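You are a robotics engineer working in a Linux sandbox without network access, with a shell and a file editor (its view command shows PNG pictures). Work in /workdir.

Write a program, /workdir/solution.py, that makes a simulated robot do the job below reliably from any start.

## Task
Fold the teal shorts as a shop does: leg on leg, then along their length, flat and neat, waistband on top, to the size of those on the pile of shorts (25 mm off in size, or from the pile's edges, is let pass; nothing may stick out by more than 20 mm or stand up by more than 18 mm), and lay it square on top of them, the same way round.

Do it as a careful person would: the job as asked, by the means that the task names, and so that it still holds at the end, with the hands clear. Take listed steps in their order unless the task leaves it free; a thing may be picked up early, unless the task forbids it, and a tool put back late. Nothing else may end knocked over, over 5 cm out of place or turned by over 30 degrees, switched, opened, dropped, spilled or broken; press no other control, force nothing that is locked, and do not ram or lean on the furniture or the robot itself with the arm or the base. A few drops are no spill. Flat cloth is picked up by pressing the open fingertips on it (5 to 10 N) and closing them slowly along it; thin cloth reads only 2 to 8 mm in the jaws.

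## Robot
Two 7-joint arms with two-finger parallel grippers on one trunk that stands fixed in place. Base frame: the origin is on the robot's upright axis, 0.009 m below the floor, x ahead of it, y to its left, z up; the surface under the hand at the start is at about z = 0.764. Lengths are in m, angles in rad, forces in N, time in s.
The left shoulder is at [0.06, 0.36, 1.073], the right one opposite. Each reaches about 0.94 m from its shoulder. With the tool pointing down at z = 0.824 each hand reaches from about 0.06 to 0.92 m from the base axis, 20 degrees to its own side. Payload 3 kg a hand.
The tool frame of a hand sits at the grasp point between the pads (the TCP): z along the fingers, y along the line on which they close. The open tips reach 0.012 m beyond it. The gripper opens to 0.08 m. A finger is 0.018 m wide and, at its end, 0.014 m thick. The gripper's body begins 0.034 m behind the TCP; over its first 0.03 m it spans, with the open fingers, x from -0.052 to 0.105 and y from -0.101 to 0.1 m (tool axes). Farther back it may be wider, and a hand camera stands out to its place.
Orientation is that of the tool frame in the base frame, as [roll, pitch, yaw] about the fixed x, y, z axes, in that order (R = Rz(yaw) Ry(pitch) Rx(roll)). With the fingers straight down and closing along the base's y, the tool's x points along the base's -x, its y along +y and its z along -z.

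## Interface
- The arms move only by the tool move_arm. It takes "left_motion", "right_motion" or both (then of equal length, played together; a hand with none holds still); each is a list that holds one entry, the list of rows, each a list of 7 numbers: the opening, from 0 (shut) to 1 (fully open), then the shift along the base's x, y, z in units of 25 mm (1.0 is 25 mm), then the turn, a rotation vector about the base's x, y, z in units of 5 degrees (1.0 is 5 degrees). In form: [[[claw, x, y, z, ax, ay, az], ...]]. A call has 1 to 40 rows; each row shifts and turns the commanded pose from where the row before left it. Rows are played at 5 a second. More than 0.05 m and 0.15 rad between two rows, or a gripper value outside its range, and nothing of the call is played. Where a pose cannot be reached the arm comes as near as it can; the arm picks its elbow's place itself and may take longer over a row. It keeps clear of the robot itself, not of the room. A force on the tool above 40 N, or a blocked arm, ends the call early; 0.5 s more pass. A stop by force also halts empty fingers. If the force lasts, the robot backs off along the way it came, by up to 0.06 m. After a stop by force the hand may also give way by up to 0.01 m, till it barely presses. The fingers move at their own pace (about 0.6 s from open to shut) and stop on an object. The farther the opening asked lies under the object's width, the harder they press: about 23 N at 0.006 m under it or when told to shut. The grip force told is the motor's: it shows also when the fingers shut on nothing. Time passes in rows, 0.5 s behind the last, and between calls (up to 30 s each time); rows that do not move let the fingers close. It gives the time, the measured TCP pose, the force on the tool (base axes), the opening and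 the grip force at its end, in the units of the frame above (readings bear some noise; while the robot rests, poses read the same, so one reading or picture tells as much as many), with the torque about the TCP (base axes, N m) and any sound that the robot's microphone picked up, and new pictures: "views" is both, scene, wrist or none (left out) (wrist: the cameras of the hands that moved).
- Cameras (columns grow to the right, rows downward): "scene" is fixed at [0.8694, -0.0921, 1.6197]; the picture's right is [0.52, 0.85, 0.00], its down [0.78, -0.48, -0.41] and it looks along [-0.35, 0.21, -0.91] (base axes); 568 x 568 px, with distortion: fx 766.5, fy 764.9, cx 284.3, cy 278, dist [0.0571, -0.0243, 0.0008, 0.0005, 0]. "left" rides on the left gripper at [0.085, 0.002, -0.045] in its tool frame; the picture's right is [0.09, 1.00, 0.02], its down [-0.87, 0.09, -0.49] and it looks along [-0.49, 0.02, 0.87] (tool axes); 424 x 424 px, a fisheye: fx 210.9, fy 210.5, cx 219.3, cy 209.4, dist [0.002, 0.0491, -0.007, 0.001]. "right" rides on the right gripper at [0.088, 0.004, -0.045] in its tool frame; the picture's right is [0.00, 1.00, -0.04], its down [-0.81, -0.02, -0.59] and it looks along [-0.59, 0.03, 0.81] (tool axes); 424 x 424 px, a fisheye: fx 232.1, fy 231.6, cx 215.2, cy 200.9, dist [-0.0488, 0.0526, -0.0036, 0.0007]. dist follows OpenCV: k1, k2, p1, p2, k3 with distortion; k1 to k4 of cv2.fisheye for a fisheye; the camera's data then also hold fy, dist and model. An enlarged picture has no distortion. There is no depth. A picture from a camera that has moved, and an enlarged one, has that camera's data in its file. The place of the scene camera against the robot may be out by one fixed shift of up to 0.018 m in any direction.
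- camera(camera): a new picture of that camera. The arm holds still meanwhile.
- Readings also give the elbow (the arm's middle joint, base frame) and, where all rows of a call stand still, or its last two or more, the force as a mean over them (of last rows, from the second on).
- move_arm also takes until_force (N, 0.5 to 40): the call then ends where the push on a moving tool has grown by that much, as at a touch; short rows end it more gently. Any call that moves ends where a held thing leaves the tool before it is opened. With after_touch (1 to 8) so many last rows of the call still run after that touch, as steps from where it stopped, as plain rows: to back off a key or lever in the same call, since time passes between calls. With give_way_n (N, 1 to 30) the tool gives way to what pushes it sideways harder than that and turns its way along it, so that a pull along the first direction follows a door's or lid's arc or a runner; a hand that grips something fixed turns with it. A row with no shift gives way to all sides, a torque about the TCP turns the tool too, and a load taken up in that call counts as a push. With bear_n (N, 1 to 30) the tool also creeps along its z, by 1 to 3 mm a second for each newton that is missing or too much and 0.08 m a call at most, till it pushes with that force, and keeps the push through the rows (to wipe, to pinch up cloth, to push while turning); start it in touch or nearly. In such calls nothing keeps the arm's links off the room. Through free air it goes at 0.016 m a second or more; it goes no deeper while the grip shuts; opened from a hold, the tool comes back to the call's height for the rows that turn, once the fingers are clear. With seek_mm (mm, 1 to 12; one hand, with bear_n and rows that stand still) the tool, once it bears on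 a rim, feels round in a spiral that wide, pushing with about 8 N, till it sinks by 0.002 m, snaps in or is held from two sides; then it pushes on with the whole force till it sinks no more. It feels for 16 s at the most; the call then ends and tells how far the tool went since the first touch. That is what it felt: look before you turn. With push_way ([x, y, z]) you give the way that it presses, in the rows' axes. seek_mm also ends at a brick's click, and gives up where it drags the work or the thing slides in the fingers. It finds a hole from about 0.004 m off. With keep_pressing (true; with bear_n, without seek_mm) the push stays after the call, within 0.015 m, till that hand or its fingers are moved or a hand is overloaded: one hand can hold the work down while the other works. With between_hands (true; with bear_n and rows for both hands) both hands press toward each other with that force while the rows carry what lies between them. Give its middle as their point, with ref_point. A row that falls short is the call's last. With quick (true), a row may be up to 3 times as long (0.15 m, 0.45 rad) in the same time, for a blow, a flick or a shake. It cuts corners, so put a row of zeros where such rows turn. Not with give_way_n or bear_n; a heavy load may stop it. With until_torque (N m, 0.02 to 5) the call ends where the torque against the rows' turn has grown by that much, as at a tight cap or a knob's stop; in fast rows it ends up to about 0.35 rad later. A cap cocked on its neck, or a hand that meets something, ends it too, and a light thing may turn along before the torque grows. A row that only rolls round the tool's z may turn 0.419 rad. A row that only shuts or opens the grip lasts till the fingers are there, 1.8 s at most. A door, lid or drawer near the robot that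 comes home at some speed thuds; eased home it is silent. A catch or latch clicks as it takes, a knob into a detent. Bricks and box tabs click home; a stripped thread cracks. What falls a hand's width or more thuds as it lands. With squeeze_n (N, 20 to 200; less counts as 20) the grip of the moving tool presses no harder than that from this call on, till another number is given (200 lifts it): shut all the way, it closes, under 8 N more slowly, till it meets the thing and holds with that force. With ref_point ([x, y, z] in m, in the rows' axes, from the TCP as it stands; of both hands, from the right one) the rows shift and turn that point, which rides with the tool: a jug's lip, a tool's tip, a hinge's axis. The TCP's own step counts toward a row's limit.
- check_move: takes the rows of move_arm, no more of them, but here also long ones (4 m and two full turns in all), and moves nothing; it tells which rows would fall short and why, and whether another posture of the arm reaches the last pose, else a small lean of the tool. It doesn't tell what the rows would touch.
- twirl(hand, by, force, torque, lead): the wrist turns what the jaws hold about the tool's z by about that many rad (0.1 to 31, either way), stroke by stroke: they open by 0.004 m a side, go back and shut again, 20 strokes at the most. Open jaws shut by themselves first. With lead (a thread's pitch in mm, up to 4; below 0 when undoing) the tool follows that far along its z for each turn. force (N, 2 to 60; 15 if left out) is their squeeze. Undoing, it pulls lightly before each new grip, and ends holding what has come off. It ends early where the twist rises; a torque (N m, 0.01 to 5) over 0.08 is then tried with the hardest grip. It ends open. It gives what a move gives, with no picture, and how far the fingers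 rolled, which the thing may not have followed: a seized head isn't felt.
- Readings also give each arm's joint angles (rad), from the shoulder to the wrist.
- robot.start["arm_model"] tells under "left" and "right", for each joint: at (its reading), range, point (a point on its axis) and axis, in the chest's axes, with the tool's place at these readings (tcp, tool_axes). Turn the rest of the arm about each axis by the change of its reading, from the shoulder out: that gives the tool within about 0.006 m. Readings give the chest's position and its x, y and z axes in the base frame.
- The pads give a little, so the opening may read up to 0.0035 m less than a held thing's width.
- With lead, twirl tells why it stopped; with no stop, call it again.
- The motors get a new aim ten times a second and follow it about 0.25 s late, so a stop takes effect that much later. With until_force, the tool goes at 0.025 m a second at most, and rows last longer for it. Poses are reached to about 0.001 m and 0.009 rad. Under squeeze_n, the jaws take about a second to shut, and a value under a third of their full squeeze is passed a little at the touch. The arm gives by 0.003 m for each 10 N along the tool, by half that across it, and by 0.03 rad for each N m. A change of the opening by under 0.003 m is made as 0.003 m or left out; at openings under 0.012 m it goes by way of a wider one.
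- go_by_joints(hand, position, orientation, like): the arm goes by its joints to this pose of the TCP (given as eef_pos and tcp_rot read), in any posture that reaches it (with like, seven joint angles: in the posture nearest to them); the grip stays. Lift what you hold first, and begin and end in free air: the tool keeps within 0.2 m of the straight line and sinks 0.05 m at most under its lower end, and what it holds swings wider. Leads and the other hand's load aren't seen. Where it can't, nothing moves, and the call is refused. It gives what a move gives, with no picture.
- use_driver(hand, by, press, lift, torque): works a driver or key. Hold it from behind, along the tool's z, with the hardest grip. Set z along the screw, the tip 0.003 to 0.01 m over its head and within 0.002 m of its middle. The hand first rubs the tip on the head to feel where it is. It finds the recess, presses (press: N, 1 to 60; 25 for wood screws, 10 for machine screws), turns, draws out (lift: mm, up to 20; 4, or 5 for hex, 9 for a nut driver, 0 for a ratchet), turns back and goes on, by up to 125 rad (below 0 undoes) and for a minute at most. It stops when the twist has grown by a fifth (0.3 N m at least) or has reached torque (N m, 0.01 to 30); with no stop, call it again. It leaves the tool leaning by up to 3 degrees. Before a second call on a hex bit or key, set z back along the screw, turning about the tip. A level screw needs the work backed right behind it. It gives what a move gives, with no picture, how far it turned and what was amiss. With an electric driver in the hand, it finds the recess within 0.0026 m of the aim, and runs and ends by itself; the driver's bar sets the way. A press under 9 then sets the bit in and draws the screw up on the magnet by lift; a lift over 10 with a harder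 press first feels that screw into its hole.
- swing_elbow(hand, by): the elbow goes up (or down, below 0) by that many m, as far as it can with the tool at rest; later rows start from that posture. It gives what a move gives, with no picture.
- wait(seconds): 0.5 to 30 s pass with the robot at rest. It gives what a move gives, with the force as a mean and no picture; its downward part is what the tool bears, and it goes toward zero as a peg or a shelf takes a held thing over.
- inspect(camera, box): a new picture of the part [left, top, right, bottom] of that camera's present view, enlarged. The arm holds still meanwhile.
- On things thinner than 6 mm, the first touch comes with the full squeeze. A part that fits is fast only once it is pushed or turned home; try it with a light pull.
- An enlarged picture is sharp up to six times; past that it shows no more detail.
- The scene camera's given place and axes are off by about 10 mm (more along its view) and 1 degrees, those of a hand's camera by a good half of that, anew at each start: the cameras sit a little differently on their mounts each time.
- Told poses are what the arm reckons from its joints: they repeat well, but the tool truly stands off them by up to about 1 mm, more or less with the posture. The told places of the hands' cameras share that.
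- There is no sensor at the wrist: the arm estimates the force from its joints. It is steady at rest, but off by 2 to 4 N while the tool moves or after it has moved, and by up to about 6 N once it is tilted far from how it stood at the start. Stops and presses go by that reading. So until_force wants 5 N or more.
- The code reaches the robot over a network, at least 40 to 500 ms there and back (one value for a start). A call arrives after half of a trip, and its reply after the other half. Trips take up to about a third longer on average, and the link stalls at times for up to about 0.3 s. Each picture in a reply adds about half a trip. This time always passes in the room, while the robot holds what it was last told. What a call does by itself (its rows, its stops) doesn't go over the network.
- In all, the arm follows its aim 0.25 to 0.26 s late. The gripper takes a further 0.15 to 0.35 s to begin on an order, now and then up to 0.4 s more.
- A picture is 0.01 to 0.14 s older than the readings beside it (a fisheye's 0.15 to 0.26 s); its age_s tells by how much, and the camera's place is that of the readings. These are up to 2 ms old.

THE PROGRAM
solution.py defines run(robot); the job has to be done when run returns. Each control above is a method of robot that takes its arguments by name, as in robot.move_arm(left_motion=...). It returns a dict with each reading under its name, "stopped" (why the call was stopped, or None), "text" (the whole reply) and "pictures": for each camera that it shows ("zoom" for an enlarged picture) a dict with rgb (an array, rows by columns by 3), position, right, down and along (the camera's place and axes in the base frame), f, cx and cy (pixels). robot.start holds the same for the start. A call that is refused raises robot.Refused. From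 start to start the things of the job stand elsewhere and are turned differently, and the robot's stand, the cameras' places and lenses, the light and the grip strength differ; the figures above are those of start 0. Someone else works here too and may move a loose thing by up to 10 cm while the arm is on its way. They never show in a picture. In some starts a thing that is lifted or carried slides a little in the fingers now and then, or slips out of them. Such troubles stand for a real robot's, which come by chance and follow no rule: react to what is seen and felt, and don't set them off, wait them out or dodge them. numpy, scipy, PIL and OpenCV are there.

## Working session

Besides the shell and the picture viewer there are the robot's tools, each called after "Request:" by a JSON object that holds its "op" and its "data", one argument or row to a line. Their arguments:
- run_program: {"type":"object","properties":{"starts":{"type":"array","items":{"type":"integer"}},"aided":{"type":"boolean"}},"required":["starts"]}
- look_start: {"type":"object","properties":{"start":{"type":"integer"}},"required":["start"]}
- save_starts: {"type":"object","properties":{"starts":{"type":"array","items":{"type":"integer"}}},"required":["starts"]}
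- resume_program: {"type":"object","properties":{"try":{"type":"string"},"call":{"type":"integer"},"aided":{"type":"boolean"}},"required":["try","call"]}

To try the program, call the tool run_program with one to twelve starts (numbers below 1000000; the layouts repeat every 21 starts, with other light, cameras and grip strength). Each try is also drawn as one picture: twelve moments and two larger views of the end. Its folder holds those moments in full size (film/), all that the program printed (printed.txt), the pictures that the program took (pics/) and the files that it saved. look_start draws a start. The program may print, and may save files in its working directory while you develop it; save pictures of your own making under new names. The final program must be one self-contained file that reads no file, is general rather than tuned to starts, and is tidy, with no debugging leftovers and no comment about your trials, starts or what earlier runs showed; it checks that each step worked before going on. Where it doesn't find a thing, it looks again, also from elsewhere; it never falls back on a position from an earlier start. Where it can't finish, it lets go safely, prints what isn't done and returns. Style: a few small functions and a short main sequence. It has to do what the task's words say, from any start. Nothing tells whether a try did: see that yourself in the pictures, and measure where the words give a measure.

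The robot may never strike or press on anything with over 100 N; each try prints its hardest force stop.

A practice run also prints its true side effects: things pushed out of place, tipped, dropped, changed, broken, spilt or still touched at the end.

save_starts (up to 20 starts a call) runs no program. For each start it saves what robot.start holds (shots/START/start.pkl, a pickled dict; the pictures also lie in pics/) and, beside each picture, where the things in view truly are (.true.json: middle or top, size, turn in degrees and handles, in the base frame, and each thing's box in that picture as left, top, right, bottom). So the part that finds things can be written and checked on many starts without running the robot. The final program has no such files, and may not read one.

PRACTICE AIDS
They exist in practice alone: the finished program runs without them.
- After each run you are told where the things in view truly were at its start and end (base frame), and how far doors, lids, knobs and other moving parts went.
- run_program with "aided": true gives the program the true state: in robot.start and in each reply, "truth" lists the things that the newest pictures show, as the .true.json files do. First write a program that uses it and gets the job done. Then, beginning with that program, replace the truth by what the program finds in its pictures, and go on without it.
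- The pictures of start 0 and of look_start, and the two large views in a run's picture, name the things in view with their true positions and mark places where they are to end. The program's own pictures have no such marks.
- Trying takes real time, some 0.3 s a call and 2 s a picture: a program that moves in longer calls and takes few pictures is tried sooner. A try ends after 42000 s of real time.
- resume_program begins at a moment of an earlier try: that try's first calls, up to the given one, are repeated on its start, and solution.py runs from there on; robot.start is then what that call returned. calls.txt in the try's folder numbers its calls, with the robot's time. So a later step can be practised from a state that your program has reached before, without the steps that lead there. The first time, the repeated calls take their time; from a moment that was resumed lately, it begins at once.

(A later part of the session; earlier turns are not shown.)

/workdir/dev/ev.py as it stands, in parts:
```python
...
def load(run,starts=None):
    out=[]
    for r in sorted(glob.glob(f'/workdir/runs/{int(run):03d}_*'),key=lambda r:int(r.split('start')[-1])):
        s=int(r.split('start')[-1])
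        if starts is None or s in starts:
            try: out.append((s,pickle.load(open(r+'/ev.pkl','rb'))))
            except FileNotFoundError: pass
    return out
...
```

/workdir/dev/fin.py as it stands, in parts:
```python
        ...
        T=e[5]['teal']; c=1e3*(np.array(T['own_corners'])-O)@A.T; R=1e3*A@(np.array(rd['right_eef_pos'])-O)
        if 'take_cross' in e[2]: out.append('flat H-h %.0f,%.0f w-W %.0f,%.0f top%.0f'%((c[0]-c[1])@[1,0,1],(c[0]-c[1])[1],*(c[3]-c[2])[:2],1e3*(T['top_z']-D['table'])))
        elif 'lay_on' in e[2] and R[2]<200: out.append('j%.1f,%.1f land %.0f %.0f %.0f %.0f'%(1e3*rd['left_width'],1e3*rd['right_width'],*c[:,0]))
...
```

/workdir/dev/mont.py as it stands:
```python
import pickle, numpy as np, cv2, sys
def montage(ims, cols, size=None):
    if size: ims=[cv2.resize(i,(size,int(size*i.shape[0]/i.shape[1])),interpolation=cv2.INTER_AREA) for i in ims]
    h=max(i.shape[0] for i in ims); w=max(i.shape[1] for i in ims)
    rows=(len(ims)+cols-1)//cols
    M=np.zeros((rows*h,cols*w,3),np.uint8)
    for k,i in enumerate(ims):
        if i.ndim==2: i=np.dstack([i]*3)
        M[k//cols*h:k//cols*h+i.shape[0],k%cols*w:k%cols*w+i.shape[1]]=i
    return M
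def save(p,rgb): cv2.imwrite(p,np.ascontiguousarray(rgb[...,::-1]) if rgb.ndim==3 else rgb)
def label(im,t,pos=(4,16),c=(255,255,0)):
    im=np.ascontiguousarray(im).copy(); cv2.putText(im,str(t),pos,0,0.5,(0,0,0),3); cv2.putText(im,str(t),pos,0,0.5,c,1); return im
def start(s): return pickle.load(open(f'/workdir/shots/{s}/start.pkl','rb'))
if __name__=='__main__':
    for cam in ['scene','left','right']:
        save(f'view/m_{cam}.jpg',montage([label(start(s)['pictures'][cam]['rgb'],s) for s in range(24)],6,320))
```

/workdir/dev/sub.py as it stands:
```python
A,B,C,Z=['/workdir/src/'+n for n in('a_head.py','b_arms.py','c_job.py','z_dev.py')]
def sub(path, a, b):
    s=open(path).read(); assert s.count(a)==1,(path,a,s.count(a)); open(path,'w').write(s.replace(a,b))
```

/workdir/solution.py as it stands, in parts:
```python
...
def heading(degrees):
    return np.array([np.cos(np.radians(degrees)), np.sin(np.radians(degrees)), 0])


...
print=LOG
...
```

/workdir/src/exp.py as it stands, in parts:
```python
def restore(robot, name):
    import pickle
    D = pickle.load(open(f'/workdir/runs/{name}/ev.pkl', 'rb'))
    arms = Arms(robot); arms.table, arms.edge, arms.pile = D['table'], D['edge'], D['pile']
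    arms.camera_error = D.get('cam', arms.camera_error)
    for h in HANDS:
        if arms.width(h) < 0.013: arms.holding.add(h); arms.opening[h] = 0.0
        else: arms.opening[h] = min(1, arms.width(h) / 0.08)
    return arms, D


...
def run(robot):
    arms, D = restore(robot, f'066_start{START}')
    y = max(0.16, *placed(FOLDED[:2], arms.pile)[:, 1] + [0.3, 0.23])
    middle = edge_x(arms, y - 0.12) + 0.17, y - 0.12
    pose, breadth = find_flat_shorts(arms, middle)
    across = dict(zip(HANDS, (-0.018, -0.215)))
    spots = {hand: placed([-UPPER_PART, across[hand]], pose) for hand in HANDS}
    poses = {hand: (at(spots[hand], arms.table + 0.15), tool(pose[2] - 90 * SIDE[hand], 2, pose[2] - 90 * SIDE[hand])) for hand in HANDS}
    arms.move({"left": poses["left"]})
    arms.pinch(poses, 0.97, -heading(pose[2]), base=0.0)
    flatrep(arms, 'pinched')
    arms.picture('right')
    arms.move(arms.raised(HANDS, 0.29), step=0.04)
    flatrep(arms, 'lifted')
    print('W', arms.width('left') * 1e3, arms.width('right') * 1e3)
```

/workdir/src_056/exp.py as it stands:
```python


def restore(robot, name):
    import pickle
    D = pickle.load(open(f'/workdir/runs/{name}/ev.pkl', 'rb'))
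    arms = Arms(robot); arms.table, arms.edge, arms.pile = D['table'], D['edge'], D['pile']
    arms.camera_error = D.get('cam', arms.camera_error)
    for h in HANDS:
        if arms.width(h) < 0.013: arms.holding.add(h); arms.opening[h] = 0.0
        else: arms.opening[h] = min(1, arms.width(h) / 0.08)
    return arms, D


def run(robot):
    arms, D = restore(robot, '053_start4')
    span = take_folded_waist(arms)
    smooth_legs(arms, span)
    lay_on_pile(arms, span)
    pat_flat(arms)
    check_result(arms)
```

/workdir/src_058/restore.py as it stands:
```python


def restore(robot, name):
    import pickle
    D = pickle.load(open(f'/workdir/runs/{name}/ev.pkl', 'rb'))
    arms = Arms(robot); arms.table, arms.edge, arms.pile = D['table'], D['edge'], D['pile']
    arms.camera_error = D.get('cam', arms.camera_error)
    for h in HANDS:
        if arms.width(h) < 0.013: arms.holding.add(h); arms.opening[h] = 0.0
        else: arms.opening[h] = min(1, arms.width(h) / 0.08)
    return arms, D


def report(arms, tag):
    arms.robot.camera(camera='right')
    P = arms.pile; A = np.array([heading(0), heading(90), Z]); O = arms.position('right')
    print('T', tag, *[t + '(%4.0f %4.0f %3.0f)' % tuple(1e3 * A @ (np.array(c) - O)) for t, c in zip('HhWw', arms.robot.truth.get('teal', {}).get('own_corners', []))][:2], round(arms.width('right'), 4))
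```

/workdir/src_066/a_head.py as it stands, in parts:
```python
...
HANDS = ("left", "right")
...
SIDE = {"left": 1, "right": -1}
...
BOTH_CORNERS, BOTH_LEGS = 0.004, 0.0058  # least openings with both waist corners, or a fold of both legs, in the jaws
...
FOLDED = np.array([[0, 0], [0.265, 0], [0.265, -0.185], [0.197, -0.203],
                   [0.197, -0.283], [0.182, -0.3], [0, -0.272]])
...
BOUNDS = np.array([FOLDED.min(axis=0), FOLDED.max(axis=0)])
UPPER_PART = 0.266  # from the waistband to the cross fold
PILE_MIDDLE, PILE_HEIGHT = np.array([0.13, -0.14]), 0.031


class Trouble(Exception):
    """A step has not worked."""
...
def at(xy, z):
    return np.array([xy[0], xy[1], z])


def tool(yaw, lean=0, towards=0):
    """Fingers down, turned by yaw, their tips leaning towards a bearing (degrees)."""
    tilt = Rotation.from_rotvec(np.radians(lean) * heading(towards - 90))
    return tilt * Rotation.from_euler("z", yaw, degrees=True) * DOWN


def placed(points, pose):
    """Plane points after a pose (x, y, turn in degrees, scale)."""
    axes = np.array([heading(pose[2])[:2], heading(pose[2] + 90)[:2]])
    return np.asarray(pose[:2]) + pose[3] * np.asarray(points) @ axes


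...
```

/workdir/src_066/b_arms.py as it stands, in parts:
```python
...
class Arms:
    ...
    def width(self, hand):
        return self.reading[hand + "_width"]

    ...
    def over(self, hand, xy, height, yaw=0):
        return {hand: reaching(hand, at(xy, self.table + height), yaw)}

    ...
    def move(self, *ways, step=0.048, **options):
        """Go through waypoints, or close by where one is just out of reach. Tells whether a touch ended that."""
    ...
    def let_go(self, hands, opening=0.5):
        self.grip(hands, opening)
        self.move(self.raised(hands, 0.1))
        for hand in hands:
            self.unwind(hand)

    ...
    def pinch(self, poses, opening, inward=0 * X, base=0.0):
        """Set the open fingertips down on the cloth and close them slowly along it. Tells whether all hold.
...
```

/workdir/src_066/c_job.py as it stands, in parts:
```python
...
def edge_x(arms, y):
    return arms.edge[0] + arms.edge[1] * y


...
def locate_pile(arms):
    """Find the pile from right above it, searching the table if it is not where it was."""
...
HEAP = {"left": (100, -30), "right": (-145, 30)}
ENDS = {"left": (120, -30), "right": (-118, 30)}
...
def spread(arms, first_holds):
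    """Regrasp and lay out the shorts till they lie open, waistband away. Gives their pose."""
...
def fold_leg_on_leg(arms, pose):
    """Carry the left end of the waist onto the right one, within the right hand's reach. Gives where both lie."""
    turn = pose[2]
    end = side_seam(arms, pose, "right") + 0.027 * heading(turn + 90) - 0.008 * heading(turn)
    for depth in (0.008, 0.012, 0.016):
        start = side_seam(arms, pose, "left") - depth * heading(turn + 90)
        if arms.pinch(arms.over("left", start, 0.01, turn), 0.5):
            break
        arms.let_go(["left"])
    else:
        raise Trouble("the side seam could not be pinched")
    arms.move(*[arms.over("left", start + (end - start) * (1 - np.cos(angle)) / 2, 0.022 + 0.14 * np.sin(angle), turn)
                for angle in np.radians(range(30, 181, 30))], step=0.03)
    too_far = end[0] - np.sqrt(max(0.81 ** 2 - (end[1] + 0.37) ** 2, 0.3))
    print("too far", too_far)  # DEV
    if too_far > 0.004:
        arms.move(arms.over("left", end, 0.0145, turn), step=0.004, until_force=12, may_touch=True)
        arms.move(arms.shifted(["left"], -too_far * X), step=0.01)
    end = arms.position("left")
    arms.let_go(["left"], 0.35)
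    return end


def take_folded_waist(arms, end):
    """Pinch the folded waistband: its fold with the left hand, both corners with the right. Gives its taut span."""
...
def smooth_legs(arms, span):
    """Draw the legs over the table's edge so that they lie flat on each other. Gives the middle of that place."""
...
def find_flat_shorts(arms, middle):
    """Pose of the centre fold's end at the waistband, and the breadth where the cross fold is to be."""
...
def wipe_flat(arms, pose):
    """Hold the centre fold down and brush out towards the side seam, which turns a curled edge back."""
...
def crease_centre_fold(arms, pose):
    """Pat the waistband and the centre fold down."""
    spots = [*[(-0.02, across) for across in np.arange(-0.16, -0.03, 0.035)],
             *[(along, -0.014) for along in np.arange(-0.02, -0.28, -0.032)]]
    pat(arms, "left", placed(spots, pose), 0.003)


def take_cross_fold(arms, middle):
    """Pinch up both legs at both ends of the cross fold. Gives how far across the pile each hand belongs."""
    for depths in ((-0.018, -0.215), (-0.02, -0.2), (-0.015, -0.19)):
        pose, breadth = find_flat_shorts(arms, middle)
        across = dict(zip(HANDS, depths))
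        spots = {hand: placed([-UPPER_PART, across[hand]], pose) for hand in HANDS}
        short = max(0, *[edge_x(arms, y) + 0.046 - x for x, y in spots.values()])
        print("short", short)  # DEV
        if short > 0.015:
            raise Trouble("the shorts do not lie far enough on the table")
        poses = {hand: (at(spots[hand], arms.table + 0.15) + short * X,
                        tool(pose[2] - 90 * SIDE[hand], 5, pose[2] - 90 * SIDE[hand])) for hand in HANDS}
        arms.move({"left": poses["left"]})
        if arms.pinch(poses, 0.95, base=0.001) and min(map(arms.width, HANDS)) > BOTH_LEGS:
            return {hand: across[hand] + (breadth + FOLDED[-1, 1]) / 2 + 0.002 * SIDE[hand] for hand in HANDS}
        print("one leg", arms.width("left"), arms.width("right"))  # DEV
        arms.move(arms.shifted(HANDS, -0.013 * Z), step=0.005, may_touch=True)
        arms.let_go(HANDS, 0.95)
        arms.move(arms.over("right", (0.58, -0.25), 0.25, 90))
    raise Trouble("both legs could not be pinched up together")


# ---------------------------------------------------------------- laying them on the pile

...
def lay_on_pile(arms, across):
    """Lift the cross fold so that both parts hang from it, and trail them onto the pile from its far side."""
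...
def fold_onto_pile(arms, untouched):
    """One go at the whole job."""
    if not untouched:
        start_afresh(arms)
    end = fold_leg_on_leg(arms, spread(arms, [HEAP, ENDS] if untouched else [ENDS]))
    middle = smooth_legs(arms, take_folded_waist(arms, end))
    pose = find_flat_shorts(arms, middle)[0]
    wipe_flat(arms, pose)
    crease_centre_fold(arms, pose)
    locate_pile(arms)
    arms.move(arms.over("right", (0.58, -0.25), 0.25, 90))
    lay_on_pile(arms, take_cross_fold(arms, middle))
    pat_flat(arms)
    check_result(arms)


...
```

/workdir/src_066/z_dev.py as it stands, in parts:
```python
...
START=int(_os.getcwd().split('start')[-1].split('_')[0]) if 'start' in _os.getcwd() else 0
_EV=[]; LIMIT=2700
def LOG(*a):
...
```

Request:
{"op": "resume_program", "data": {
  "try": "066_start4",
  "call": 138,
  "aided": true
}}

```text
start 4: the program ran to its end; ended at 295 s after 1 calls; force stops 0; side effects: none; picture: runs/067_start4/film.png
truly, at the start (base frame, m): teal shorts middle [0.704, 0.277, 0.777], its own corners (two of the hem, then the upper outer ends) [[0.652, 0.312, 0.746], [0.682, 0.205, 0.747], [0.66, 0.186, 0.771], [0.609, 0.311, 0.75]], the middle of its top edge [0.703, 0.191, 0.791], 19% lying open; folded beige shorts middle [0.724, -0.132, 0.768]; folded blue shorts middle [0.72, -0.138, 0.753]
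truly, at the end (base frame, m): teal shorts middle [0.633, 0.17, 0.746], its own corners (two of the hem, then the upper outer ends) [[0.43, 0.047, 0.683], [0.475, 0.036, 0.681], [0.872, 0.128, 0.757], [0.855, 0.11, 0.767]], the middle of its top edge [0.864, 0.296, 0.763], 45% lying open; folded beige shorts middle [0.724, -0.132, 0.768]; folded blue shorts middle [0.72, -0.138, 0.753]
```

Request:
{"op": "resume_program", "data": {
  "try": "066_start20",
  "call": 178,
  "aided": true
}}

```text
start 20: the program ran to its end; ended at 361 s after 1 calls; force stops 0; side effects: none; picture: runs/068_start20/film.png
truly, at the start (base frame, m): teal shorts middle [0.733, 0.234, 0.788], its own corners (two of the hem, then the upper outer ends) [[0.682, 0.27, 0.757], [0.709, 0.162, 0.757], [0.687, 0.144, 0.781], [0.639, 0.271, 0.76]], the middle of its top edge [0.73, 0.148, 0.801], 19% lying open; folded beige shorts middle [0.747, -0.193, 0.779]; folded blue shorts middle [0.743, -0.2, 0.763]
truly, at the end (base frame, m): teal shorts middle [0.652, 0.09, 0.756], its own corners (two of the hem, then the upper outer ends) [[0.46, -0.033, 0.712], [0.479, 0.036, 0.671], [0.885, 0.062, 0.761], [0.876, 0.051, 0.766]], the middle of its top edge [0.877, 0.224, 0.764], 43% lying open; folded beige shorts middle [0.747, -0.194, 0.779]; folded blue shorts middle [0.743, -0.2, 0.763]
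```

```bash
cd /workdir; for r in $(ls -d runs/* | tail -2); do echo $r; cut -c1-170 $r/log.txt; done
```

```text
runs/067_start4
#1 2|295 find_flat_shorts l(0.715 0.171 1.046) F3 w0.0 r(0.580 -0.250 0.995) F1 w48.2  
EXC [('run', 948), ('find_flat_shorts', 733), ('look_down', 422), ('move', 350), ('play', 336)] Trouble('the cloth slipped out of the fingers')
runs/068_start20
#1 1|361 find_flat_shorts l(0.750 0.096 1.056) F1 w0.0 r(0.581 -0.250 1.006) F2 w47.6  
EXC [('run', 948), ('find_flat_shorts', 733), ('look_down', 422), ('move', 350), ('play', 336)] Trouble('the cloth slipped out of the fingers')
```

```bash
cd /workdir && sed -i 's/arms.width(h) < 0.013/arms.width(h) < 0.0105/' src/restore.py src/exp.py && sh mk.sh src/exp.py
```

```text
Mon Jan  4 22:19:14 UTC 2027
```

Request:
{"op": "resume_program", "data": {
  "try": "066_start4",
  "call": 138,
  "aided": true
}}

```text
start 4: the program ran to its end; ended at 310 s after 12 calls; force stops 0; side effects: teal shorts is still touched; picture: runs/069_start4/film.png
truly, at the start (base frame, m): teal shorts middle [0.704, 0.277, 0.777], its own corners (two of the hem, then the upper outer ends) [[0.652, 0.312, 0.746], [0.682, 0.205, 0.747], [0.66, 0.186, 0.771], [0.609, 0.311, 0.75]], the middle of its top edge [0.703, 0.191, 0.791], 19% lying open; folded beige shorts middle [0.724, -0.132, 0.768]; folded blue shorts middle [0.72, -0.138, 0.753]
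truly, at the end (base frame, m): teal shorts middle [0.563, 0.172, 0.954], its own corners (two of the hem, then the upper outer ends) [[0.511, 0.052, 0.885], [0.541, 0.023, 0.891], [0.6, 0.137, 0.79], [0.62, 0.113, 0.828]], the middle of its top edge [0.634, 0.288, 0.816], 11% lying open; folded beige shorts middle [0.724, -0.132, 0.768]; folded blue shorts middle [0.72, -0.138, 0.753]
```

Request:
{"op": "resume_program", "data": {
  "try": "066_start20",
  "call": 178,
  "aided": true
}}

```text
start 20: the program ran to its end; ended at 377 s after 12 calls; force stops 0; side effects: teal shorts is still touched; picture: runs/070_start20/film.png
truly, at the start (base frame, m): teal shorts middle [0.733, 0.234, 0.788], its own corners (two of the hem, then the upper outer ends) [[0.682, 0.27, 0.757], [0.709, 0.162, 0.757], [0.687, 0.144, 0.781], [0.639, 0.271, 0.76]], the middle of its top edge [0.73, 0.148, 0.801], 19% lying open; folded beige shorts middle [0.747, -0.193, 0.779]; folded blue shorts middle [0.743, -0.2, 0.763]
truly, at the end (base frame, m): teal shorts middle [0.58, 0.122, 0.932], its own corners (two of the hem, then the upper outer ends) [[0.553, 0.013, 0.893], [0.482, 0.187, 0.758], [0.61, 0.104, 0.772], [0.64, 0.03, 0.835]], the middle of its top edge [0.656, 0.195, 0.831], 13% lying open; folded beige shorts middle [0.747, -0.194, 0.779]; folded blue shorts middle [0.743, -0.2, 0.763]
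```

```bash
cd /workdir; for r in $(ls -d runs/* | tail -2); do echo $r; cut -c1-170 $r/log.txt; done
```

```text
runs/069_start4
#1 1|294 find_flat_shorts l(0.715 0.171 1.045) F3 w11.6 r(0.580 -0.250 0.995) F1 w48.2  
flat [0.861, 0.297, -0.645, 1.0] -0.005 0.193 0.264 0.395
#3 4|297  l(0.591 0.283 0.896) F2 w11.6 r(0.580 -0.250 0.995) F1 w48.2  
#4 9|300 pinch l(0.589 0.283 0.783) F2 w77.8 r(0.588 0.086 0.784) F2 w77.2  
#5 18|302 pinch l(0.591 0.282 0.762) F7 w77.6 r(0.589 0.085 0.762) F8 w77.2  
#6 48|305 pinch l(0.557 0.282 0.763) F9 w8.2 r(0.554 0.087 0.763) F8 w8.0  
#7 58|305 pinch/grip l(0.557 0.282 0.763) F9 w8.2 r(0.554 0.087 0.763) F7 w8.0  
#8 73|307 pinch l(0.555 0.283 0.774) F3 w7.2 r(0.553 0.086 0.774) F2 w8.0  
T pinched H-h [-47.0, 12.0, 2.0] w-W [-26.0, -25.0, 10.0] top 46
#11 102|309  l(0.555 0.283 1.064) F3 w7.0 r(0.554 0.086 1.065) F2 w8.0  
T lifted H-h [-25.0, 27.0, -6.0] w-W [18.0, -25.0, 39.0] top 335
W 7.0 8.0
runs/070_start20
#1 1|361 find_flat_shorts l(0.750 0.096 1.056) F1 w11.9 r(0.581 -0.249 1.006) F2 w47.6  
flat [0.876, 0.227, 3.985, 1.0] -0.004 0.18 0.262 0.376
#3 3|364  l(0.608 0.190 0.906) F2 w11.9 r(0.581 -0.250 1.006) F2 w47.6  
#4 6|367 pinch l(0.608 0.191 0.794) F2 w78.0 r(0.620 -0.006 0.793) F3 w77.7  
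#5 17|369 pinch l(0.608 0.191 0.773) F3 w78.0 r(0.622 -0.006 0.771) F3 w77.7  
#6 45|372 pinch l(0.574 0.187 0.773) F5 w6.7 r(0.587 -0.008 0.771) F5 w4.3  
#7 51|373 pinch/grip l(0.574 0.187 0.773) F5 w6.7 r(0.587 -0.008 0.771) F5 w4.3  
#8 68|375 pinch l(0.573 0.188 0.785) F3 w4.3 r(0.587 -0.008 0.786) F2 w4.3  
T pinched H-h [-32.0, -83.0, 37.0] w-W [-27.0, -29.0, 13.0] top 49
#11 90|377  l(0.572 0.188 1.074) F3 w4.3 r(0.587 -0.009 1.076) F2 w4.3  
T lifted H-h [82.0, -174.0, 134.0] w-W [37.0, -71.0, 66.0] top 334
W 4.3 4.3
```

```bash
cd /workdir && sed -i 's/base=0.0)/base=-0.0025)/' src/exp.py && sh mk.sh src/exp.py && python dev/ev.py 66 f=take_cross 'sl=[0]' res=0.0016 cols=4 'x=(0.38,0.92)' 'y=(-0.15,0.38)'
```

```text
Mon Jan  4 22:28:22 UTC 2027
```

Request:
{"op": "resume_program", "data": {
  "try": "066_start20",
  "call": 178,
  "aided": true
}}

```text
start 20: the program ran to its end; ended at 376 s after 12 calls; force stops 0; side effects: teal shorts is still touched; picture: runs/071_start20/film.png
truly, at the start (base frame, m): teal shorts middle [0.733, 0.234, 0.788], its own corners (two of the hem, then the upper outer ends) [[0.682, 0.27, 0.757], [0.709, 0.162, 0.757], [0.687, 0.144, 0.781], [0.639, 0.271, 0.76]], the middle of its top edge [0.73, 0.148, 0.801], 19% lying open; folded beige shorts middle [0.747, -0.193, 0.779]; folded blue shorts middle [0.743, -0.2, 0.763]
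truly, at the end (base frame, m): teal shorts middle [0.581, 0.12, 0.938], its own corners (two of the hem, then the upper outer ends) [[0.563, -0.036, 0.881], [0.521, 0.138, 0.758], [0.62, 0.1, 0.776], [0.615, 0.031, 0.829]], the middle of its top edge [0.647, 0.199, 0.825], 11% lying open; folded beige shorts middle [0.747, -0.194, 0.779]; folded blue shorts middle [0.743, -0.2, 0.763]
```

```bash
cd /workdir; for r in $(ls -d runs/* | tail -1); do echo $r; cut -c1-170 $r/log.txt | tail -9; done
```

```text
runs/071_start20
#4 6|367 pinch l(0.608 0.190 0.792) F2 w78.0 r(0.622 -0.006 0.791) F1 w77.7  
#5 16|369 pinch l(0.608 0.190 0.772) F10 w77.7 r(0.623 -0.007 0.771) F7 w77.7  
#6 45|372 pinch l(0.575 0.187 0.772) F12 w7.5 r(0.589 -0.009 0.771) F7 w4.3  
#7 54|372 pinch/grip l(0.575 0.187 0.772) F12 w7.5 r(0.589 -0.009 0.771) F7 w4.3  
#8 70|374 pinch l(0.572 0.187 0.782) F3 w7.2 r(0.588 -0.009 0.782) F2 w4.3  
T pinched H-h [-29.0, -87.0, 37.0] w-W [-25.0, -25.0, 12.0] top 44
#11 96|376  l(0.573 0.187 1.072) F4 w7.0 r(0.588 -0.010 1.073) F2 w4.3  
T lifted H-h [48.0, -170.0, 122.0] w-W [-3.0, -70.0, 52.0] top 334
W 7.0 4.3
```

View /workdir/view/a.jpg

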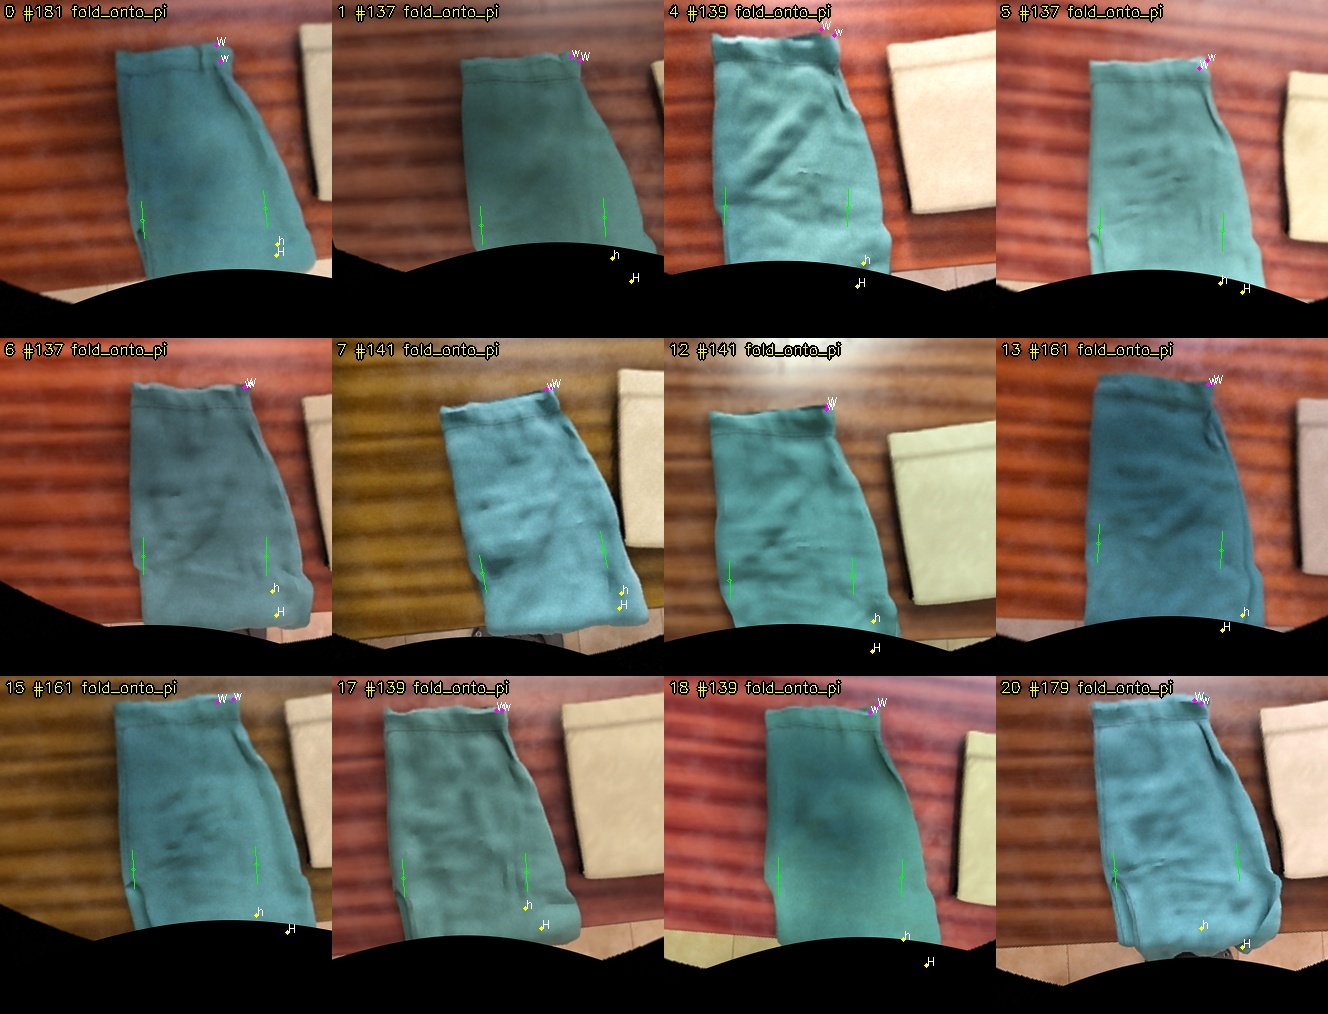

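```bash
cd /workdir && cat > dev/t2.py <<'E'
import sys; sys.path[:0]=['/workdir/dev','/workdir']
from ev import *
import solution as S
for s,D in load(sys.argv[1],eval(sys.argv[2])):
    P=D['pile']; A=np.array([S.heading(P[2]),S.heading(P[2]+90),[0,0,1]]); O=np.array([P[0],P[1],D['table']+0.031])
    e=[e for e in D['ev'] if e[0]=='pic' and 'teal' in e[5]][-1]
    print(s, round(P[3],3))
    for n in ('teal','beige'):
        T=e[5][n]; print(' ',n,{k:(np.round(1e3*(np.array(v)-O)@A.T).astype(int).tolist() if 'corners' in k else v) for k,v in T.items() if k not in('name','box')})
E
python dev/t2.py 66 [1,7,17,18]; grep -h RESULT runs/066_start{1,7,17,18}/log.txt; python dev/ev.py 66 f=check_result res=0.001 cols=4 'x=(0.48,0.9)' 'y=(-0.5,0.02)' dz=0.039 out=b
```

```text
1 0.986
  teal {'centre': [0.708, -0.292, 0.785], 'corners': [[5, -2, 13], [5, -270, 8], [246, -264, 23], [265, 3, 7]], 'top_z': 0.804, 'own_corners': [[191, -285, 6], [237, -257, 21], [271, -186, 12], [257, -175, 20]], 'lies_open': 0.31, 'neck': [0.807, -0.124, 0.784]}
  beige {'centre': [0.71, -0.297, 0.768], 'corners': [[3, 5, -18], [-4, -268, -17], [184, -298, -2], [261, -2, -17]], 'top_z': 0.777}
7 0.997
  teal {'centre': [0.716, -0.214, 0.791], 'corners': [[-2, -266, 1], [202, -299, 8], [268, -15, 5], [-6, -23, 10]], 'top_z': 0.816, 'own_corners': [[187, -267, 3], [202, -299, 8], [280, -206, -8], [264, -194, 14]], 'lies_open': 0.3, 'neck': [0.861, -0.081, 0.789]}
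  beige {'centre': [0.726, -0.21, 0.775], 'corners': [[-1, -270, -19], [190, -299, -2], [268, 0, -3], [2, 0, -4]], 'top_z': 0.784}
17 0.963
  teal {'centre': [0.73, -0.12, 0.79], 'corners': [[-2, 4, 5], [0, -270, 0], [221, -250, 32], [263, 7, 1]], 'top_z': 0.816, 'own_corners': [[190, -274, 2], [217, -243, 23], [264, -164, 6], [255, -182, 14]], 'lies_open': 0.31, 'neck': [0.855, 0.015, 0.798]}
  beige {'centre': [0.736, -0.134, 0.774], 'corners': [[-3, 7, -19], [-7, -266, -19], [182, -295, -6], [252, 7, -19]], 'top_z': 0.783}
18 0.974
  teal {'centre': [0.684, -0.226, 0.786], 'corners': [[5, -10, 13], [1, -262, 0], [219, -262, 19], [282, -10, -1]], 'top_z': 0.807, 'own_corners': [[180, -256, -1], [216, -263, 7], [278, -198, -27], [264, -176, 10]], 'lies_open': 0.3, 'neck': [0.847, -0.116, 0.779]}
  beige {'centre': [0.681, -0.231, 0.771], 'corners': [[-5, -268, -19], [186, -295, -1], [261, 3, -5], [-1, 4, -17]], 'top_z': 0.78}
RESULT near/right, far/left [[-0.007, 0.006], [0.004, 0.002]]
RESULT near/right, far/left [[-0.012, -0.004], [0.011, -0.018]]
RESULT near/right, far/left [[-0.004, 0.008], [-0.001, -0.001]]
RESULT near/right, far/left [[-0.003, 0.011], [0.012, -0.008]]
```

View /workdir/view/b.jpg

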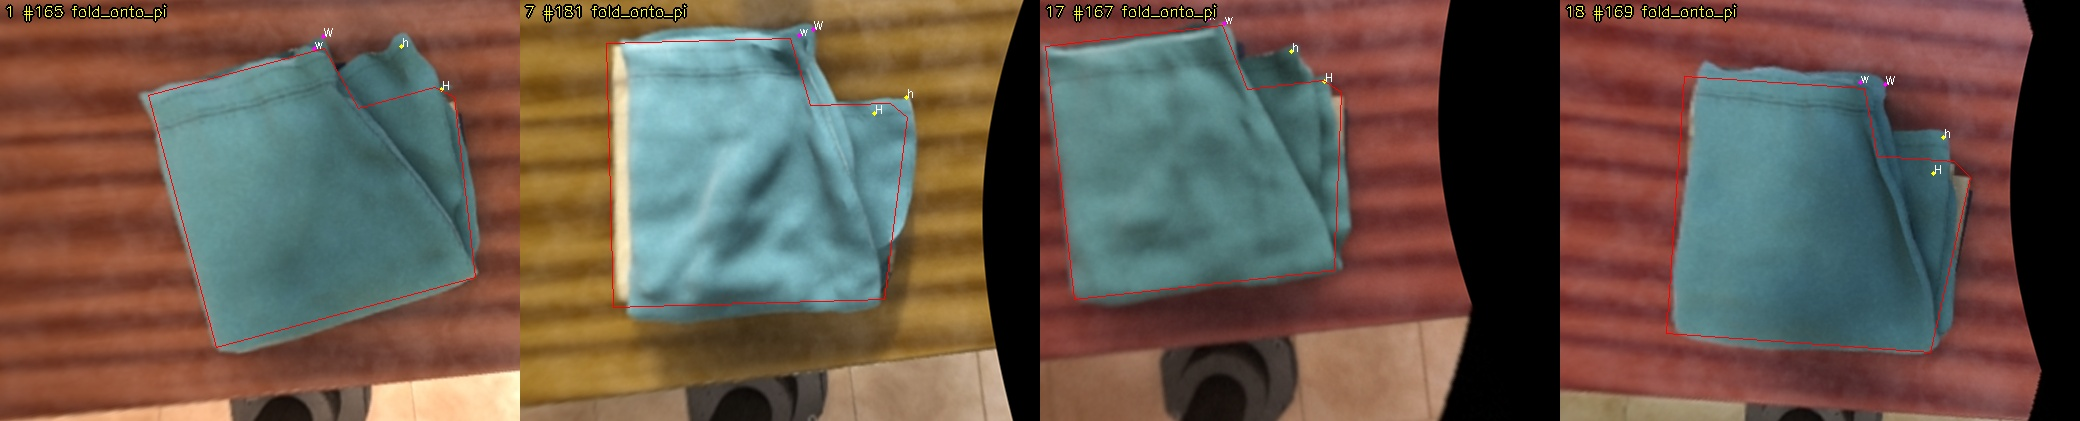

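```bash
cd /workdir && cat > dev/al.py <<'E'
"layer alignment through the stages"
import sys; sys.path[:0]=['/workdir/dev','/workdir']
from ev import *
for s,D in load(sys.argv[1]):
    out=[]; last=None
    for e in D['ev']:
        if e[0]!='pic' or 'teal' not in e[5]: continue
        c=1e3*np.array(e[5]['teal']['own_corners']); n=1e3*np.array(e[5]['teal']['neck'])
        if 'take_folded' in e[2]: out.append('| turn w-W %3.0f,%3.0f'%tuple((c[3]-c[2])[:2])+(' w top' if c[3,2]>c[2,2] else ' W top'))
        elif 'find_flat' in e[2] and last!=e[2]: out.append('| w-W %3.0f,%3.0f H-h %3.0f,%3.0f,%3.0f yH %4.0f yh %4.0f'%(*(c[3]-c[2])[:2],*(c[0]-c[1]),c[0,1]-n[1],c[1,1]-n[1]))
        elif 'side_seam' in e[2] and last!=e[2]: out.append('left=%s%s'%('Hh'[int(c[1,1]>c[0,1])],'Ww'[int(c[3,1]>c[2,1])]))
        last=e[2]
    print('%2d'%s,*out[-4:])
E
python dev/al.py 66
```

```text
 0 left=Hw | turn w-W -31,  6 W top | w-W -20,  0 H-h -53, 44, 10 yH -235 yh -279 | w-W -25, -8 H-h -25, -1, -6 yH -276 yh -275
 1 left=Hw | turn w-W -10, 16 w top | w-W   0, 15 H-h -35,-25, 34 yH -302 yh -277 | w-W   0, 16 H-h -34,-25, 34 yH -305 yh -280
 4 left=Hw | turn w-W -28, -7 w top | w-W -18,-16 H-h -47,  8,  8 yH -247 yh -255 | w-W -17,-18 H-h -45, 11,  2 yH -249 yh -260
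 5 left=Hw | turn w-W -20, -9 w top | w-W   6, -8 H-h   0,-35, 40 yH -272 yh -237 | w-W   9,-11 H-h  -2,-35, 40 yH -271 yh -236
 6 left=Hw | turn w-W -10, 11 w top | w-W  -6, 12 H-h -55,  8, 34 yH -252 yh -260 | w-W  -7,  5 H-h -41, -1, 22 yH -262 yh -261
 7 left=Hw | turn w-W -16, 13 w top | w-W -13, 11 H-h -28,  5, -6 yH -292 yh -297 | w-W -13, 10 H-h -33,  0, -8 yH -341 yh -341
12 left=Hw | turn w-W -18,  7 w top | w-W -16,  8 H-h -53,  9, 10 yH -282 yh -291 | w-W -18,  5 H-h -54,  5, 10 yH -289 yh -294
13 | turn w-W -24,  5 w top | turn w-W -15, -3 w top | w-W -15,  6 H-h -19, 46, 15 yH -210 yh -256 | w-W -15, 11 H-h -21, 43, 15 yH -215 yh -258
15 left=Hw | turn w-W -19,-18 w top | w-W   2,-23 H-h -26,-42, 34 yH -296 yh -254 | w-W   3,-26 H-h -23,-53, 32 yH -303 yh -250
17 left=Hw | turn w-W -15, -1 w top | w-W  -5, -7 H-h -36,-28, 19 yH -277 yh -249 | w-W  -4, -8 H-h -35,-29, 18 yH -277 yh -248
18 left=Hw | turn w-W -15, 20 w top | w-W -18, 16 H-h -32, 36, 44 yH -213 yh -249 | w-W -19, 13 H-h -31,-29, 44 yH -280 yh -251
20 left=Hw | turn w-W -25, -6 W top | w-W  -7, -8 H-h -30, -8, 40 yH -203 yh -195 | w-W  -9,-11 H-h -19,-69, 41 yH -257 yh -188
```

```bash
cd /workdir && PYTHONPATH=dev python - <<'E'
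from sub import *
s=open(C).read()
a=s.index('def take_cross_fold'); b=s.index('# ---------------------------------------------------------------- laying them')
s=s[:a]+'''def take_cross_fold(arms, pose):
    """Gather both legs against the near fingers at both ends of the cross fold. Tells whether both are held."""
    spots = {hand: placed([-UPPER_PART, FOLD_GRIPS[hand]], pose) for hand in HANDS}
    short = max(0, *[edge_x(arms, y) + 0.047 - x for x, y in spots.values()])
    print("short", short)  # DEV
    if short > 0.012:
        return False
    poses = {hand: (at(spots[hand], arms.table + 0.15) + short * X,
                    tool(pose[2] - 90 * SIDE[hand], 2, pose[2] - 90 * SIDE[hand])) for hand in HANDS}
    arms.move({"left": poses["left"]})
    if arms.pinch(poses, 0.97, -heading(pose[2]), base=-0.002) and min(map(arms.width, HANDS)) > BOTH_LEGS:
        return True
    print("one leg", arms.width("left"), arms.width("right"))  # DEV
    arms.let_go(HANDS, 0.95)
    arms.move(arms.over("right", (0.58, -0.25), 0.25, 90))
    return False


def fold_along(arms, corners):
    """Flatten the legs on each other and take them by the cross fold. Gives how far across the pile each hand belongs."""
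    for _ in range(3):
        middle = smooth_legs(arms, take_folded_waist(arms, corners))
        pose, breadth = find_flat_shorts(arms, middle)
        if breadth > 0.228:
            wipe_flat(arms, pose)
            crease_centre_fold(arms, pose)
            locate_pile(arms)
            arms.move(arms.over("right", (0.58, -0.25), 0.25, 90))
            pose, breadth = find_flat_shorts(arms, middle)
            if take_cross_fold(arms, pose):
                return {hand: FOLD_GRIPS[hand] + (breadth + FOLDED[-1, 1]) / 2 + 0.002 * SIDE[hand] for hand in HANDS}
        corners = at(placed([-0.1, -0.19], pose), 0)
    raise Trouble("both legs could not be pinched up together")


'''+s[b:]
open(C,'w').write(s)
sub(C,'''    end = fold_leg_on_leg(arms, spread(arms, [HEAP, ENDS] if untouched else [ENDS]))
    middle = smooth_legs(arms, take_folded_waist(arms, end))
    pose = find_flat_shorts(arms, middle)[0]
    wipe_flat(arms, pose)
    crease_centre_fold(arms, pose)
    locate_pile(arms)
    arms.move(arms.over("right", (0.58, -0.25), 0.25, 90))
    lay_on_pile(arms, take_cross_fold(arms, middle))
''','''    pose = spread(arms, [HEAP, ENDS] if untouched else [ENDS])
    corners = fold_leg_on_leg(arms, pose)
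    across = fold_along(arms, corners)
    lay_on_pile(arms, across)
''')
sub(C,'0.027 * heading(turn + 90) - 0.008 * heading(turn)','0.03 * heading(turn + 90)')
sub(A,'''UPPER_PART = 0.266  # from the waistband to the cross fold
''','''UPPER_PART = 0.266  # from the waistband to the cross fold
FOLD_GRIPS = {"left": -0.02, "right": -0.215}  # where the hands hold the cross fold, from the centre fold
''')
E
sed -i 's/LIMIT=2700/LIMIT=2400/' src/z_dev.py; sed -i "s/if 'take_cross' in e\[2\]/if 'find_flat' in e[2]/" dev/fin.py; sed -i "s/elif 'find_flat' in e\[2\] and last!=e\[2\]/elif 'find_flat' in e[2]/" dev/al.py; sh mk.sh
```

```text
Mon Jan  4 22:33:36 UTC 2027
```

Request:
{"op": "run_program", "data": {
  "starts": [44,45,46,47,50,51,52,53,54,56,58,61],
  "aided": true
}}

```text
start 44: the program ran to its end; ended at 392 s after 167 calls; force stops 0; side effects: none; picture: runs/072_start44/film.png
truly, at the start (base frame, m): teal shorts middle [0.72, 0.203, 0.794], its own corners (two of the hem, then the upper outer ends) [[0.67, 0.241, 0.763], [0.694, 0.132, 0.763], [0.671, 0.114, 0.788], [0.627, 0.242, 0.767]], the middle of its top edge [0.714, 0.117, 0.808], 19% lying open; folded beige shorts middle [0.72, -0.212, 0.785]; folded blue shorts middle [0.715, -0.218, 0.77]
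truly, at the end (base frame, m): teal shorts middle [0.711, -0.196, 0.801], its own corners (two of the hem, then the upper outer ends) [[0.793, -0.323, 0.796], [0.842, -0.297, 0.805], [0.86, -0.222, 0.79], [0.864, -0.226, 0.805]], the middle of its top edge [0.829, -0.048, 0.802], 31% lying open; folded beige shorts middle [0.718, -0.212, 0.784]; folded blue shorts middle [0.715, -0.218, 0.769]

start 45: the program ran to its end; ended at 374 s after 184 calls; force stops 0; side effects: teal shorts is still touched; picture: runs/072_start45/film.png
truly, at the start (base frame, m): teal shorts middle [0.692, 0.185, 0.792], its own corners (two of the hem, then the upper outer ends) [[0.642, 0.224, 0.761], [0.665, 0.115, 0.761], [0.643, 0.097, 0.785], [0.6, 0.226, 0.764]], the middle of its top edge [0.686, 0.1, 0.805], 19% lying open; folded beige shorts middle [0.673, -0.227, 0.783]; folded blue shorts middle [0.669, -0.234, 0.768]
truly, at the end (base frame, m): teal shorts middle [0.656, 0.355, 0.778], its own corners (two of the hem, then the upper outer ends) [[0.661, 0.474, 0.761], [0.731, 0.488, 0.761], [0.582, 0.248, 0.761], [0.593, 0.213, 0.765]], the middle of its top edge [0.746, 0.161, 0.768], 25% lying open; folded beige shorts middle [0.673, -0.227, 0.783]; folded blue shorts middle [0.669, -0.234, 0.768]

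start 46: the program ran to its end; ended at 396 s after 169 calls; force stops 0; side effects: none; picture: runs/072_start46/film.png
truly, at the start (base frame, m): teal shorts middle [0.704, 0.277, 0.777], its own corners (two of the hem, then the upper outer ends) [[0.652, 0.312, 0.746], [0.682, 0.205, 0.747], [0.66, 0.186, 0.771], [0.609, 0.311, 0.75]], the middle of its top edge [0.703, 0.191, 0.791], 19% lying open; folded beige shorts middle [0.724, -0.132, 0.768]; folded blue shorts middle [0.72, -0.138, 0.753]
truly, at the end (base frame, m): teal shorts middle [0.715, -0.123, 0.784], its own corners (two of the hem, then the upper outer ends) [[0.786, -0.27, 0.777], [0.824, -0.236, 0.788], [0.87, -0.157, 0.776], [0.871, -0.15, 0.799]], the middle of its top edge [0.849, 0.028, 0.786], 31% lying open; folded beige shorts middle [0.722, -0.13, 0.767]; folded blue shorts middle [0.72, -0.138, 0.752]

start 47: the program ran to its end; ended at 533 s after 230 calls; force stops 0; side effects: none; picture: runs/072_start47/film.png
truly, at the start (base frame, m): teal shorts middle [0.698, 0.176, 0.777], its own corners (two of the hem, then the upper outer ends) [[0.652, 0.218, 0.747], [0.665, 0.108, 0.747], [0.641, 0.092, 0.771], [0.61, 0.224, 0.75]], the middle of its top edge [0.684, 0.091, 0.791], 19% lying open; folded beige shorts middle [0.662, -0.231, 0.769]; folded blue shorts middle [0.656, -0.236, 0.753]
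truly, at the end (base frame, m): teal shorts middle [0.655, -0.223, 0.784], its own corners (two of the hem, then the upper outer ends) [[0.693, -0.316, 0.777], [0.739, -0.362, 0.789], [0.797, -0.299, 0.774], [0.802, -0.277, 0.791]], the middle of its top edge [0.817, -0.108, 0.782], 30% lying open; folded beige shorts middle [0.66, -0.231, 0.767]; folded blue shorts middle [0.656, -0.236, 0.753]

start 50: the program ran to its end; ended at 459 s after 167 calls; force stops 0; side effects: none; picture: runs/072_start50/film.png
truly, at the start (base frame, m): teal shorts middle [0.713, 0.218, 0.792], its own corners (two of the hem, then the upper outer ends) [[0.666, 0.26, 0.761], [0.682, 0.149, 0.761], [0.658, 0.133, 0.785], [0.624, 0.265, 0.764]], the middle of its top edge [0.701, 0.133, 0.805], 19% lying open; folded beige shorts middle [0.656, -0.197, 0.783]; folded blue shorts middle [0.651, -0.202, 0.767]
truly, at the end (base frame, m): teal shorts middle [0.652, -0.187, 0.798], its own corners (two of the hem, then the upper outer ends) [[0.678, -0.36, 0.791], [0.749, -0.326, 0.804], [0.79, -0.253, 0.792], [0.792, -0.247, 0.81]], the middle of its top edge [0.807, -0.066, 0.798], 32% lying open; folded beige shorts middle [0.654, -0.197, 0.781]; folded blue shorts middle [0.651, -0.202, 0.767]

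start 51: the program ran to its end; ended at 384 s after 185 calls; force stops 0; side effects: teal shorts is still touched; picture: runs/072_start51/film.png
truly, at the start (base frame, m): teal shorts middle [0.71, 0.169, 0.793], its own corners (two of the hem, then the upper outer ends) [[0.658, 0.204, 0.762], [0.688, 0.096, 0.762], [0.666, 0.077, 0.786], [0.615, 0.203, 0.765]], the middle of its top edge [0.709, 0.083, 0.806], 19% lying open; folded beige shorts middle [0.725, -0.24, 0.784]; folded blue shorts middle [0.721, -0.247, 0.768]
truly, at the end (base frame, m): teal shorts middle [0.599, 0.193, 0.758], its own corners (two of the hem, then the upper outer ends) [[0.466, -0.042, 0.634], [0.404, 0.448, 0.723], [0.738, 0.372, 0.804], [0.747, 0.001, 0.799]], the middle of its top edge [0.721, 0.182, 0.767], 70% lying open; folded beige shorts middle [0.725, -0.24, 0.784]; folded blue shorts middle [0.721, -0.247, 0.768]; sparkling water jug middle [1.185, 0.475, 0.826], turned 5.0 degrees

start 52: the program ran to its end; ended at 379 s after 167 calls; force stops 0; side effects: none; picture: runs/072_start52/film.png
truly, at the start (base frame, m): teal shorts middle [0.73, 0.245, 0.782], its own corners (two of the hem, then the upper outer ends) [[0.678, 0.28, 0.751], [0.707, 0.172, 0.751], [0.686, 0.154, 0.776], [0.635, 0.279, 0.755]], the middle of its top edge [0.729, 0.159, 0.795], 19% lying open; folded beige shorts middle [0.738, -0.166, 0.773]; folded blue shorts middle [0.734, -0.173, 0.758]
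truly, at the end (base frame, m): teal shorts middle [0.732, -0.173, 0.789], its own corners (two of the hem, then the upper outer ends) [[0.818, -0.282, 0.781], [0.849, -0.268, 0.81], [0.894, -0.194, 0.784], [0.872, -0.191, 0.802]], the middle of its top edge [0.845, -0.014, 0.795], 29% lying open; folded beige shorts middle [0.737, -0.166, 0.772]; folded blue shorts middle [0.734, -0.173, 0.757]

start 53: the program ran to its end; ended at 378 s after 191 calls; force stops 0; side effects: none; picture: runs/072_start53/film.png
truly, at the start (base frame, m): teal shorts middle [0.717, 0.238, 0.796], its own corners (two of the hem, then the upper outer ends) [[0.668, 0.276, 0.765], [0.691, 0.167, 0.765], [0.669, 0.149, 0.79], [0.625, 0.278, 0.769]], the middle of its top edge [0.712, 0.152, 0.809], 19% lying open; folded beige shorts middle [0.716, -0.176, 0.787]; folded blue shorts middle [0.712, -0.183, 0.772]
truly, at the end (base frame, m): teal shorts middle [0.677, 0.337, 0.785], its own corners (two of the hem, then the upper outer ends) [[0.727, 0.555, 0.77], [0.75, 0.098, 0.766], [0.64, 0.123, 0.773], [0.757, 0.34, 0.765]], the middle of its top edge [0.606, 0.304, 0.765], 31% lying open

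start 54: the program ran to its end; ended at 390 s after 171 calls; force stops 0; side effects: none; picture: runs/072_start54/film.png
truly, at the start (base frame, m): teal shorts middle [0.661, 0.285, 0.785], its own corners (two of the hem, then the upper outer ends) [[0.61, 0.321, 0.754], [0.637, 0.213, 0.754], [0.615, 0.194, 0.778], [0.567, 0.321, 0.757]], the middle of its top edge [0.658, 0.199, 0.798], 19% lying open; folded beige shorts middle [0.646, -0.132, 0.776]; folded blue shorts middle [0.642, -0.139, 0.76]
truly, at the end (base frame, m): teal shorts middle [0.636, -0.131, 0.792], its own corners (two of the hem, then the upper outer ends) [[0.714, -0.244, 0.784], [0.735, -0.272, 0.791], [0.799, -0.164, 0.785], [0.782, -0.146, 0.803]], the middle of its top edge [0.764, 0.022, 0.789], 31% lying open; folded beige shorts middle [0.645, -0.132, 0.775]; folded blue shorts middle [0.642, -0.139, 0.76]

start 56: the program ran to its end; ended at 433 s after 170 calls; force stops 0; side effects: none; picture: runs/072_start56/film.png
truly, at the start (base frame, m): teal shorts middle [0.682, 0.3, 0.784], its own corners (two of the hem, then the upper outer ends) [[0.631, 0.335, 0.753], [0.659, 0.227, 0.753], [0.638, 0.209, 0.778], [0.588, 0.335, 0.757]], the middle of its top edge [0.68, 0.214, 0.798], 19% lying open; folded beige shorts middle [0.706, -0.125, 0.775]; folded blue shorts middle [0.701, -0.131, 0.76]
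truly, at the end (base frame, m): teal shorts middle [0.7, -0.116, 0.789], its own corners (two of the hem, then the upper outer ends) [[0.755, -0.219, 0.784], [0.786, -0.253, 0.782], [0.862, -0.173, 0.771], [0.846, -0.177, 0.79]], the middle of its top edge [0.859, 0.003, 0.786], 30% lying open; folded beige shorts middle [0.703, -0.121, 0.774]; folded blue shorts middle [0.701, -0.129, 0.759]

start 58: the program ran to its end; ended at 470 s after 168 calls; force stops 0; side effects: none; picture: runs/072_start58/film.png
truly, at the start (base frame, m): teal shorts middle [0.738, 0.159, 0.779], its own corners (two of the hem, then the upper outer ends) [[0.689, 0.199, 0.748], [0.71, 0.089, 0.748], [0.687, 0.072, 0.773], [0.646, 0.201, 0.752]], the middle of its top edge [0.73, 0.074, 0.792], 19% lying open; folded beige shorts middle [0.726, -0.261, 0.77]; folded blue shorts middle [0.722, -0.268, 0.755]
truly, at the end (base frame, m): teal shorts middle [0.713, -0.248, 0.785], its own corners (two of the hem, then the upper outer ends) [[0.784, -0.333, 0.776], [0.829, -0.364, 0.784], [0.873, -0.245, 0.779], [0.871, -0.269, 0.783]], the middle of its top edge [0.827, -0.095, 0.791], 30% lying open; folded beige shorts middle [0.725, -0.261, 0.769]; folded blue shorts middle [0.722, -0.268, 0.754]

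start 61: the program ran to its end; ended at 420 s after 167 calls; force stops 0; side effects: none; picture: runs/072_start61/film.png
truly, at the start (base frame, m): teal shorts middle [0.719, 0.178, 0.777], its own corners (two of the hem, then the upper outer ends) [[0.667, 0.214, 0.746], [0.695, 0.106, 0.746], [0.674, 0.087, 0.771], [0.624, 0.214, 0.75]], the middle of its top edge [0.716, 0.092, 0.79], 19% lying open; folded beige shorts middle [0.739, -0.234, 0.768]; folded blue shorts middle [0.735, -0.241, 0.753]
truly, at the end (base frame, m): teal shorts middle [0.727, -0.223, 0.784], its own corners (two of the hem, then the upper outer ends) [[0.839, -0.358, 0.786], [0.867, -0.32, 0.787], [0.874, -0.246, 0.781], [0.876, -0.251, 0.798]], the middle of its top edge [0.839, -0.071, 0.785], 31% lying open; folded beige shorts middle [0.737, -0.233, 0.767]; folded blue shorts middle [0.735, -0.241, 0.752]
```

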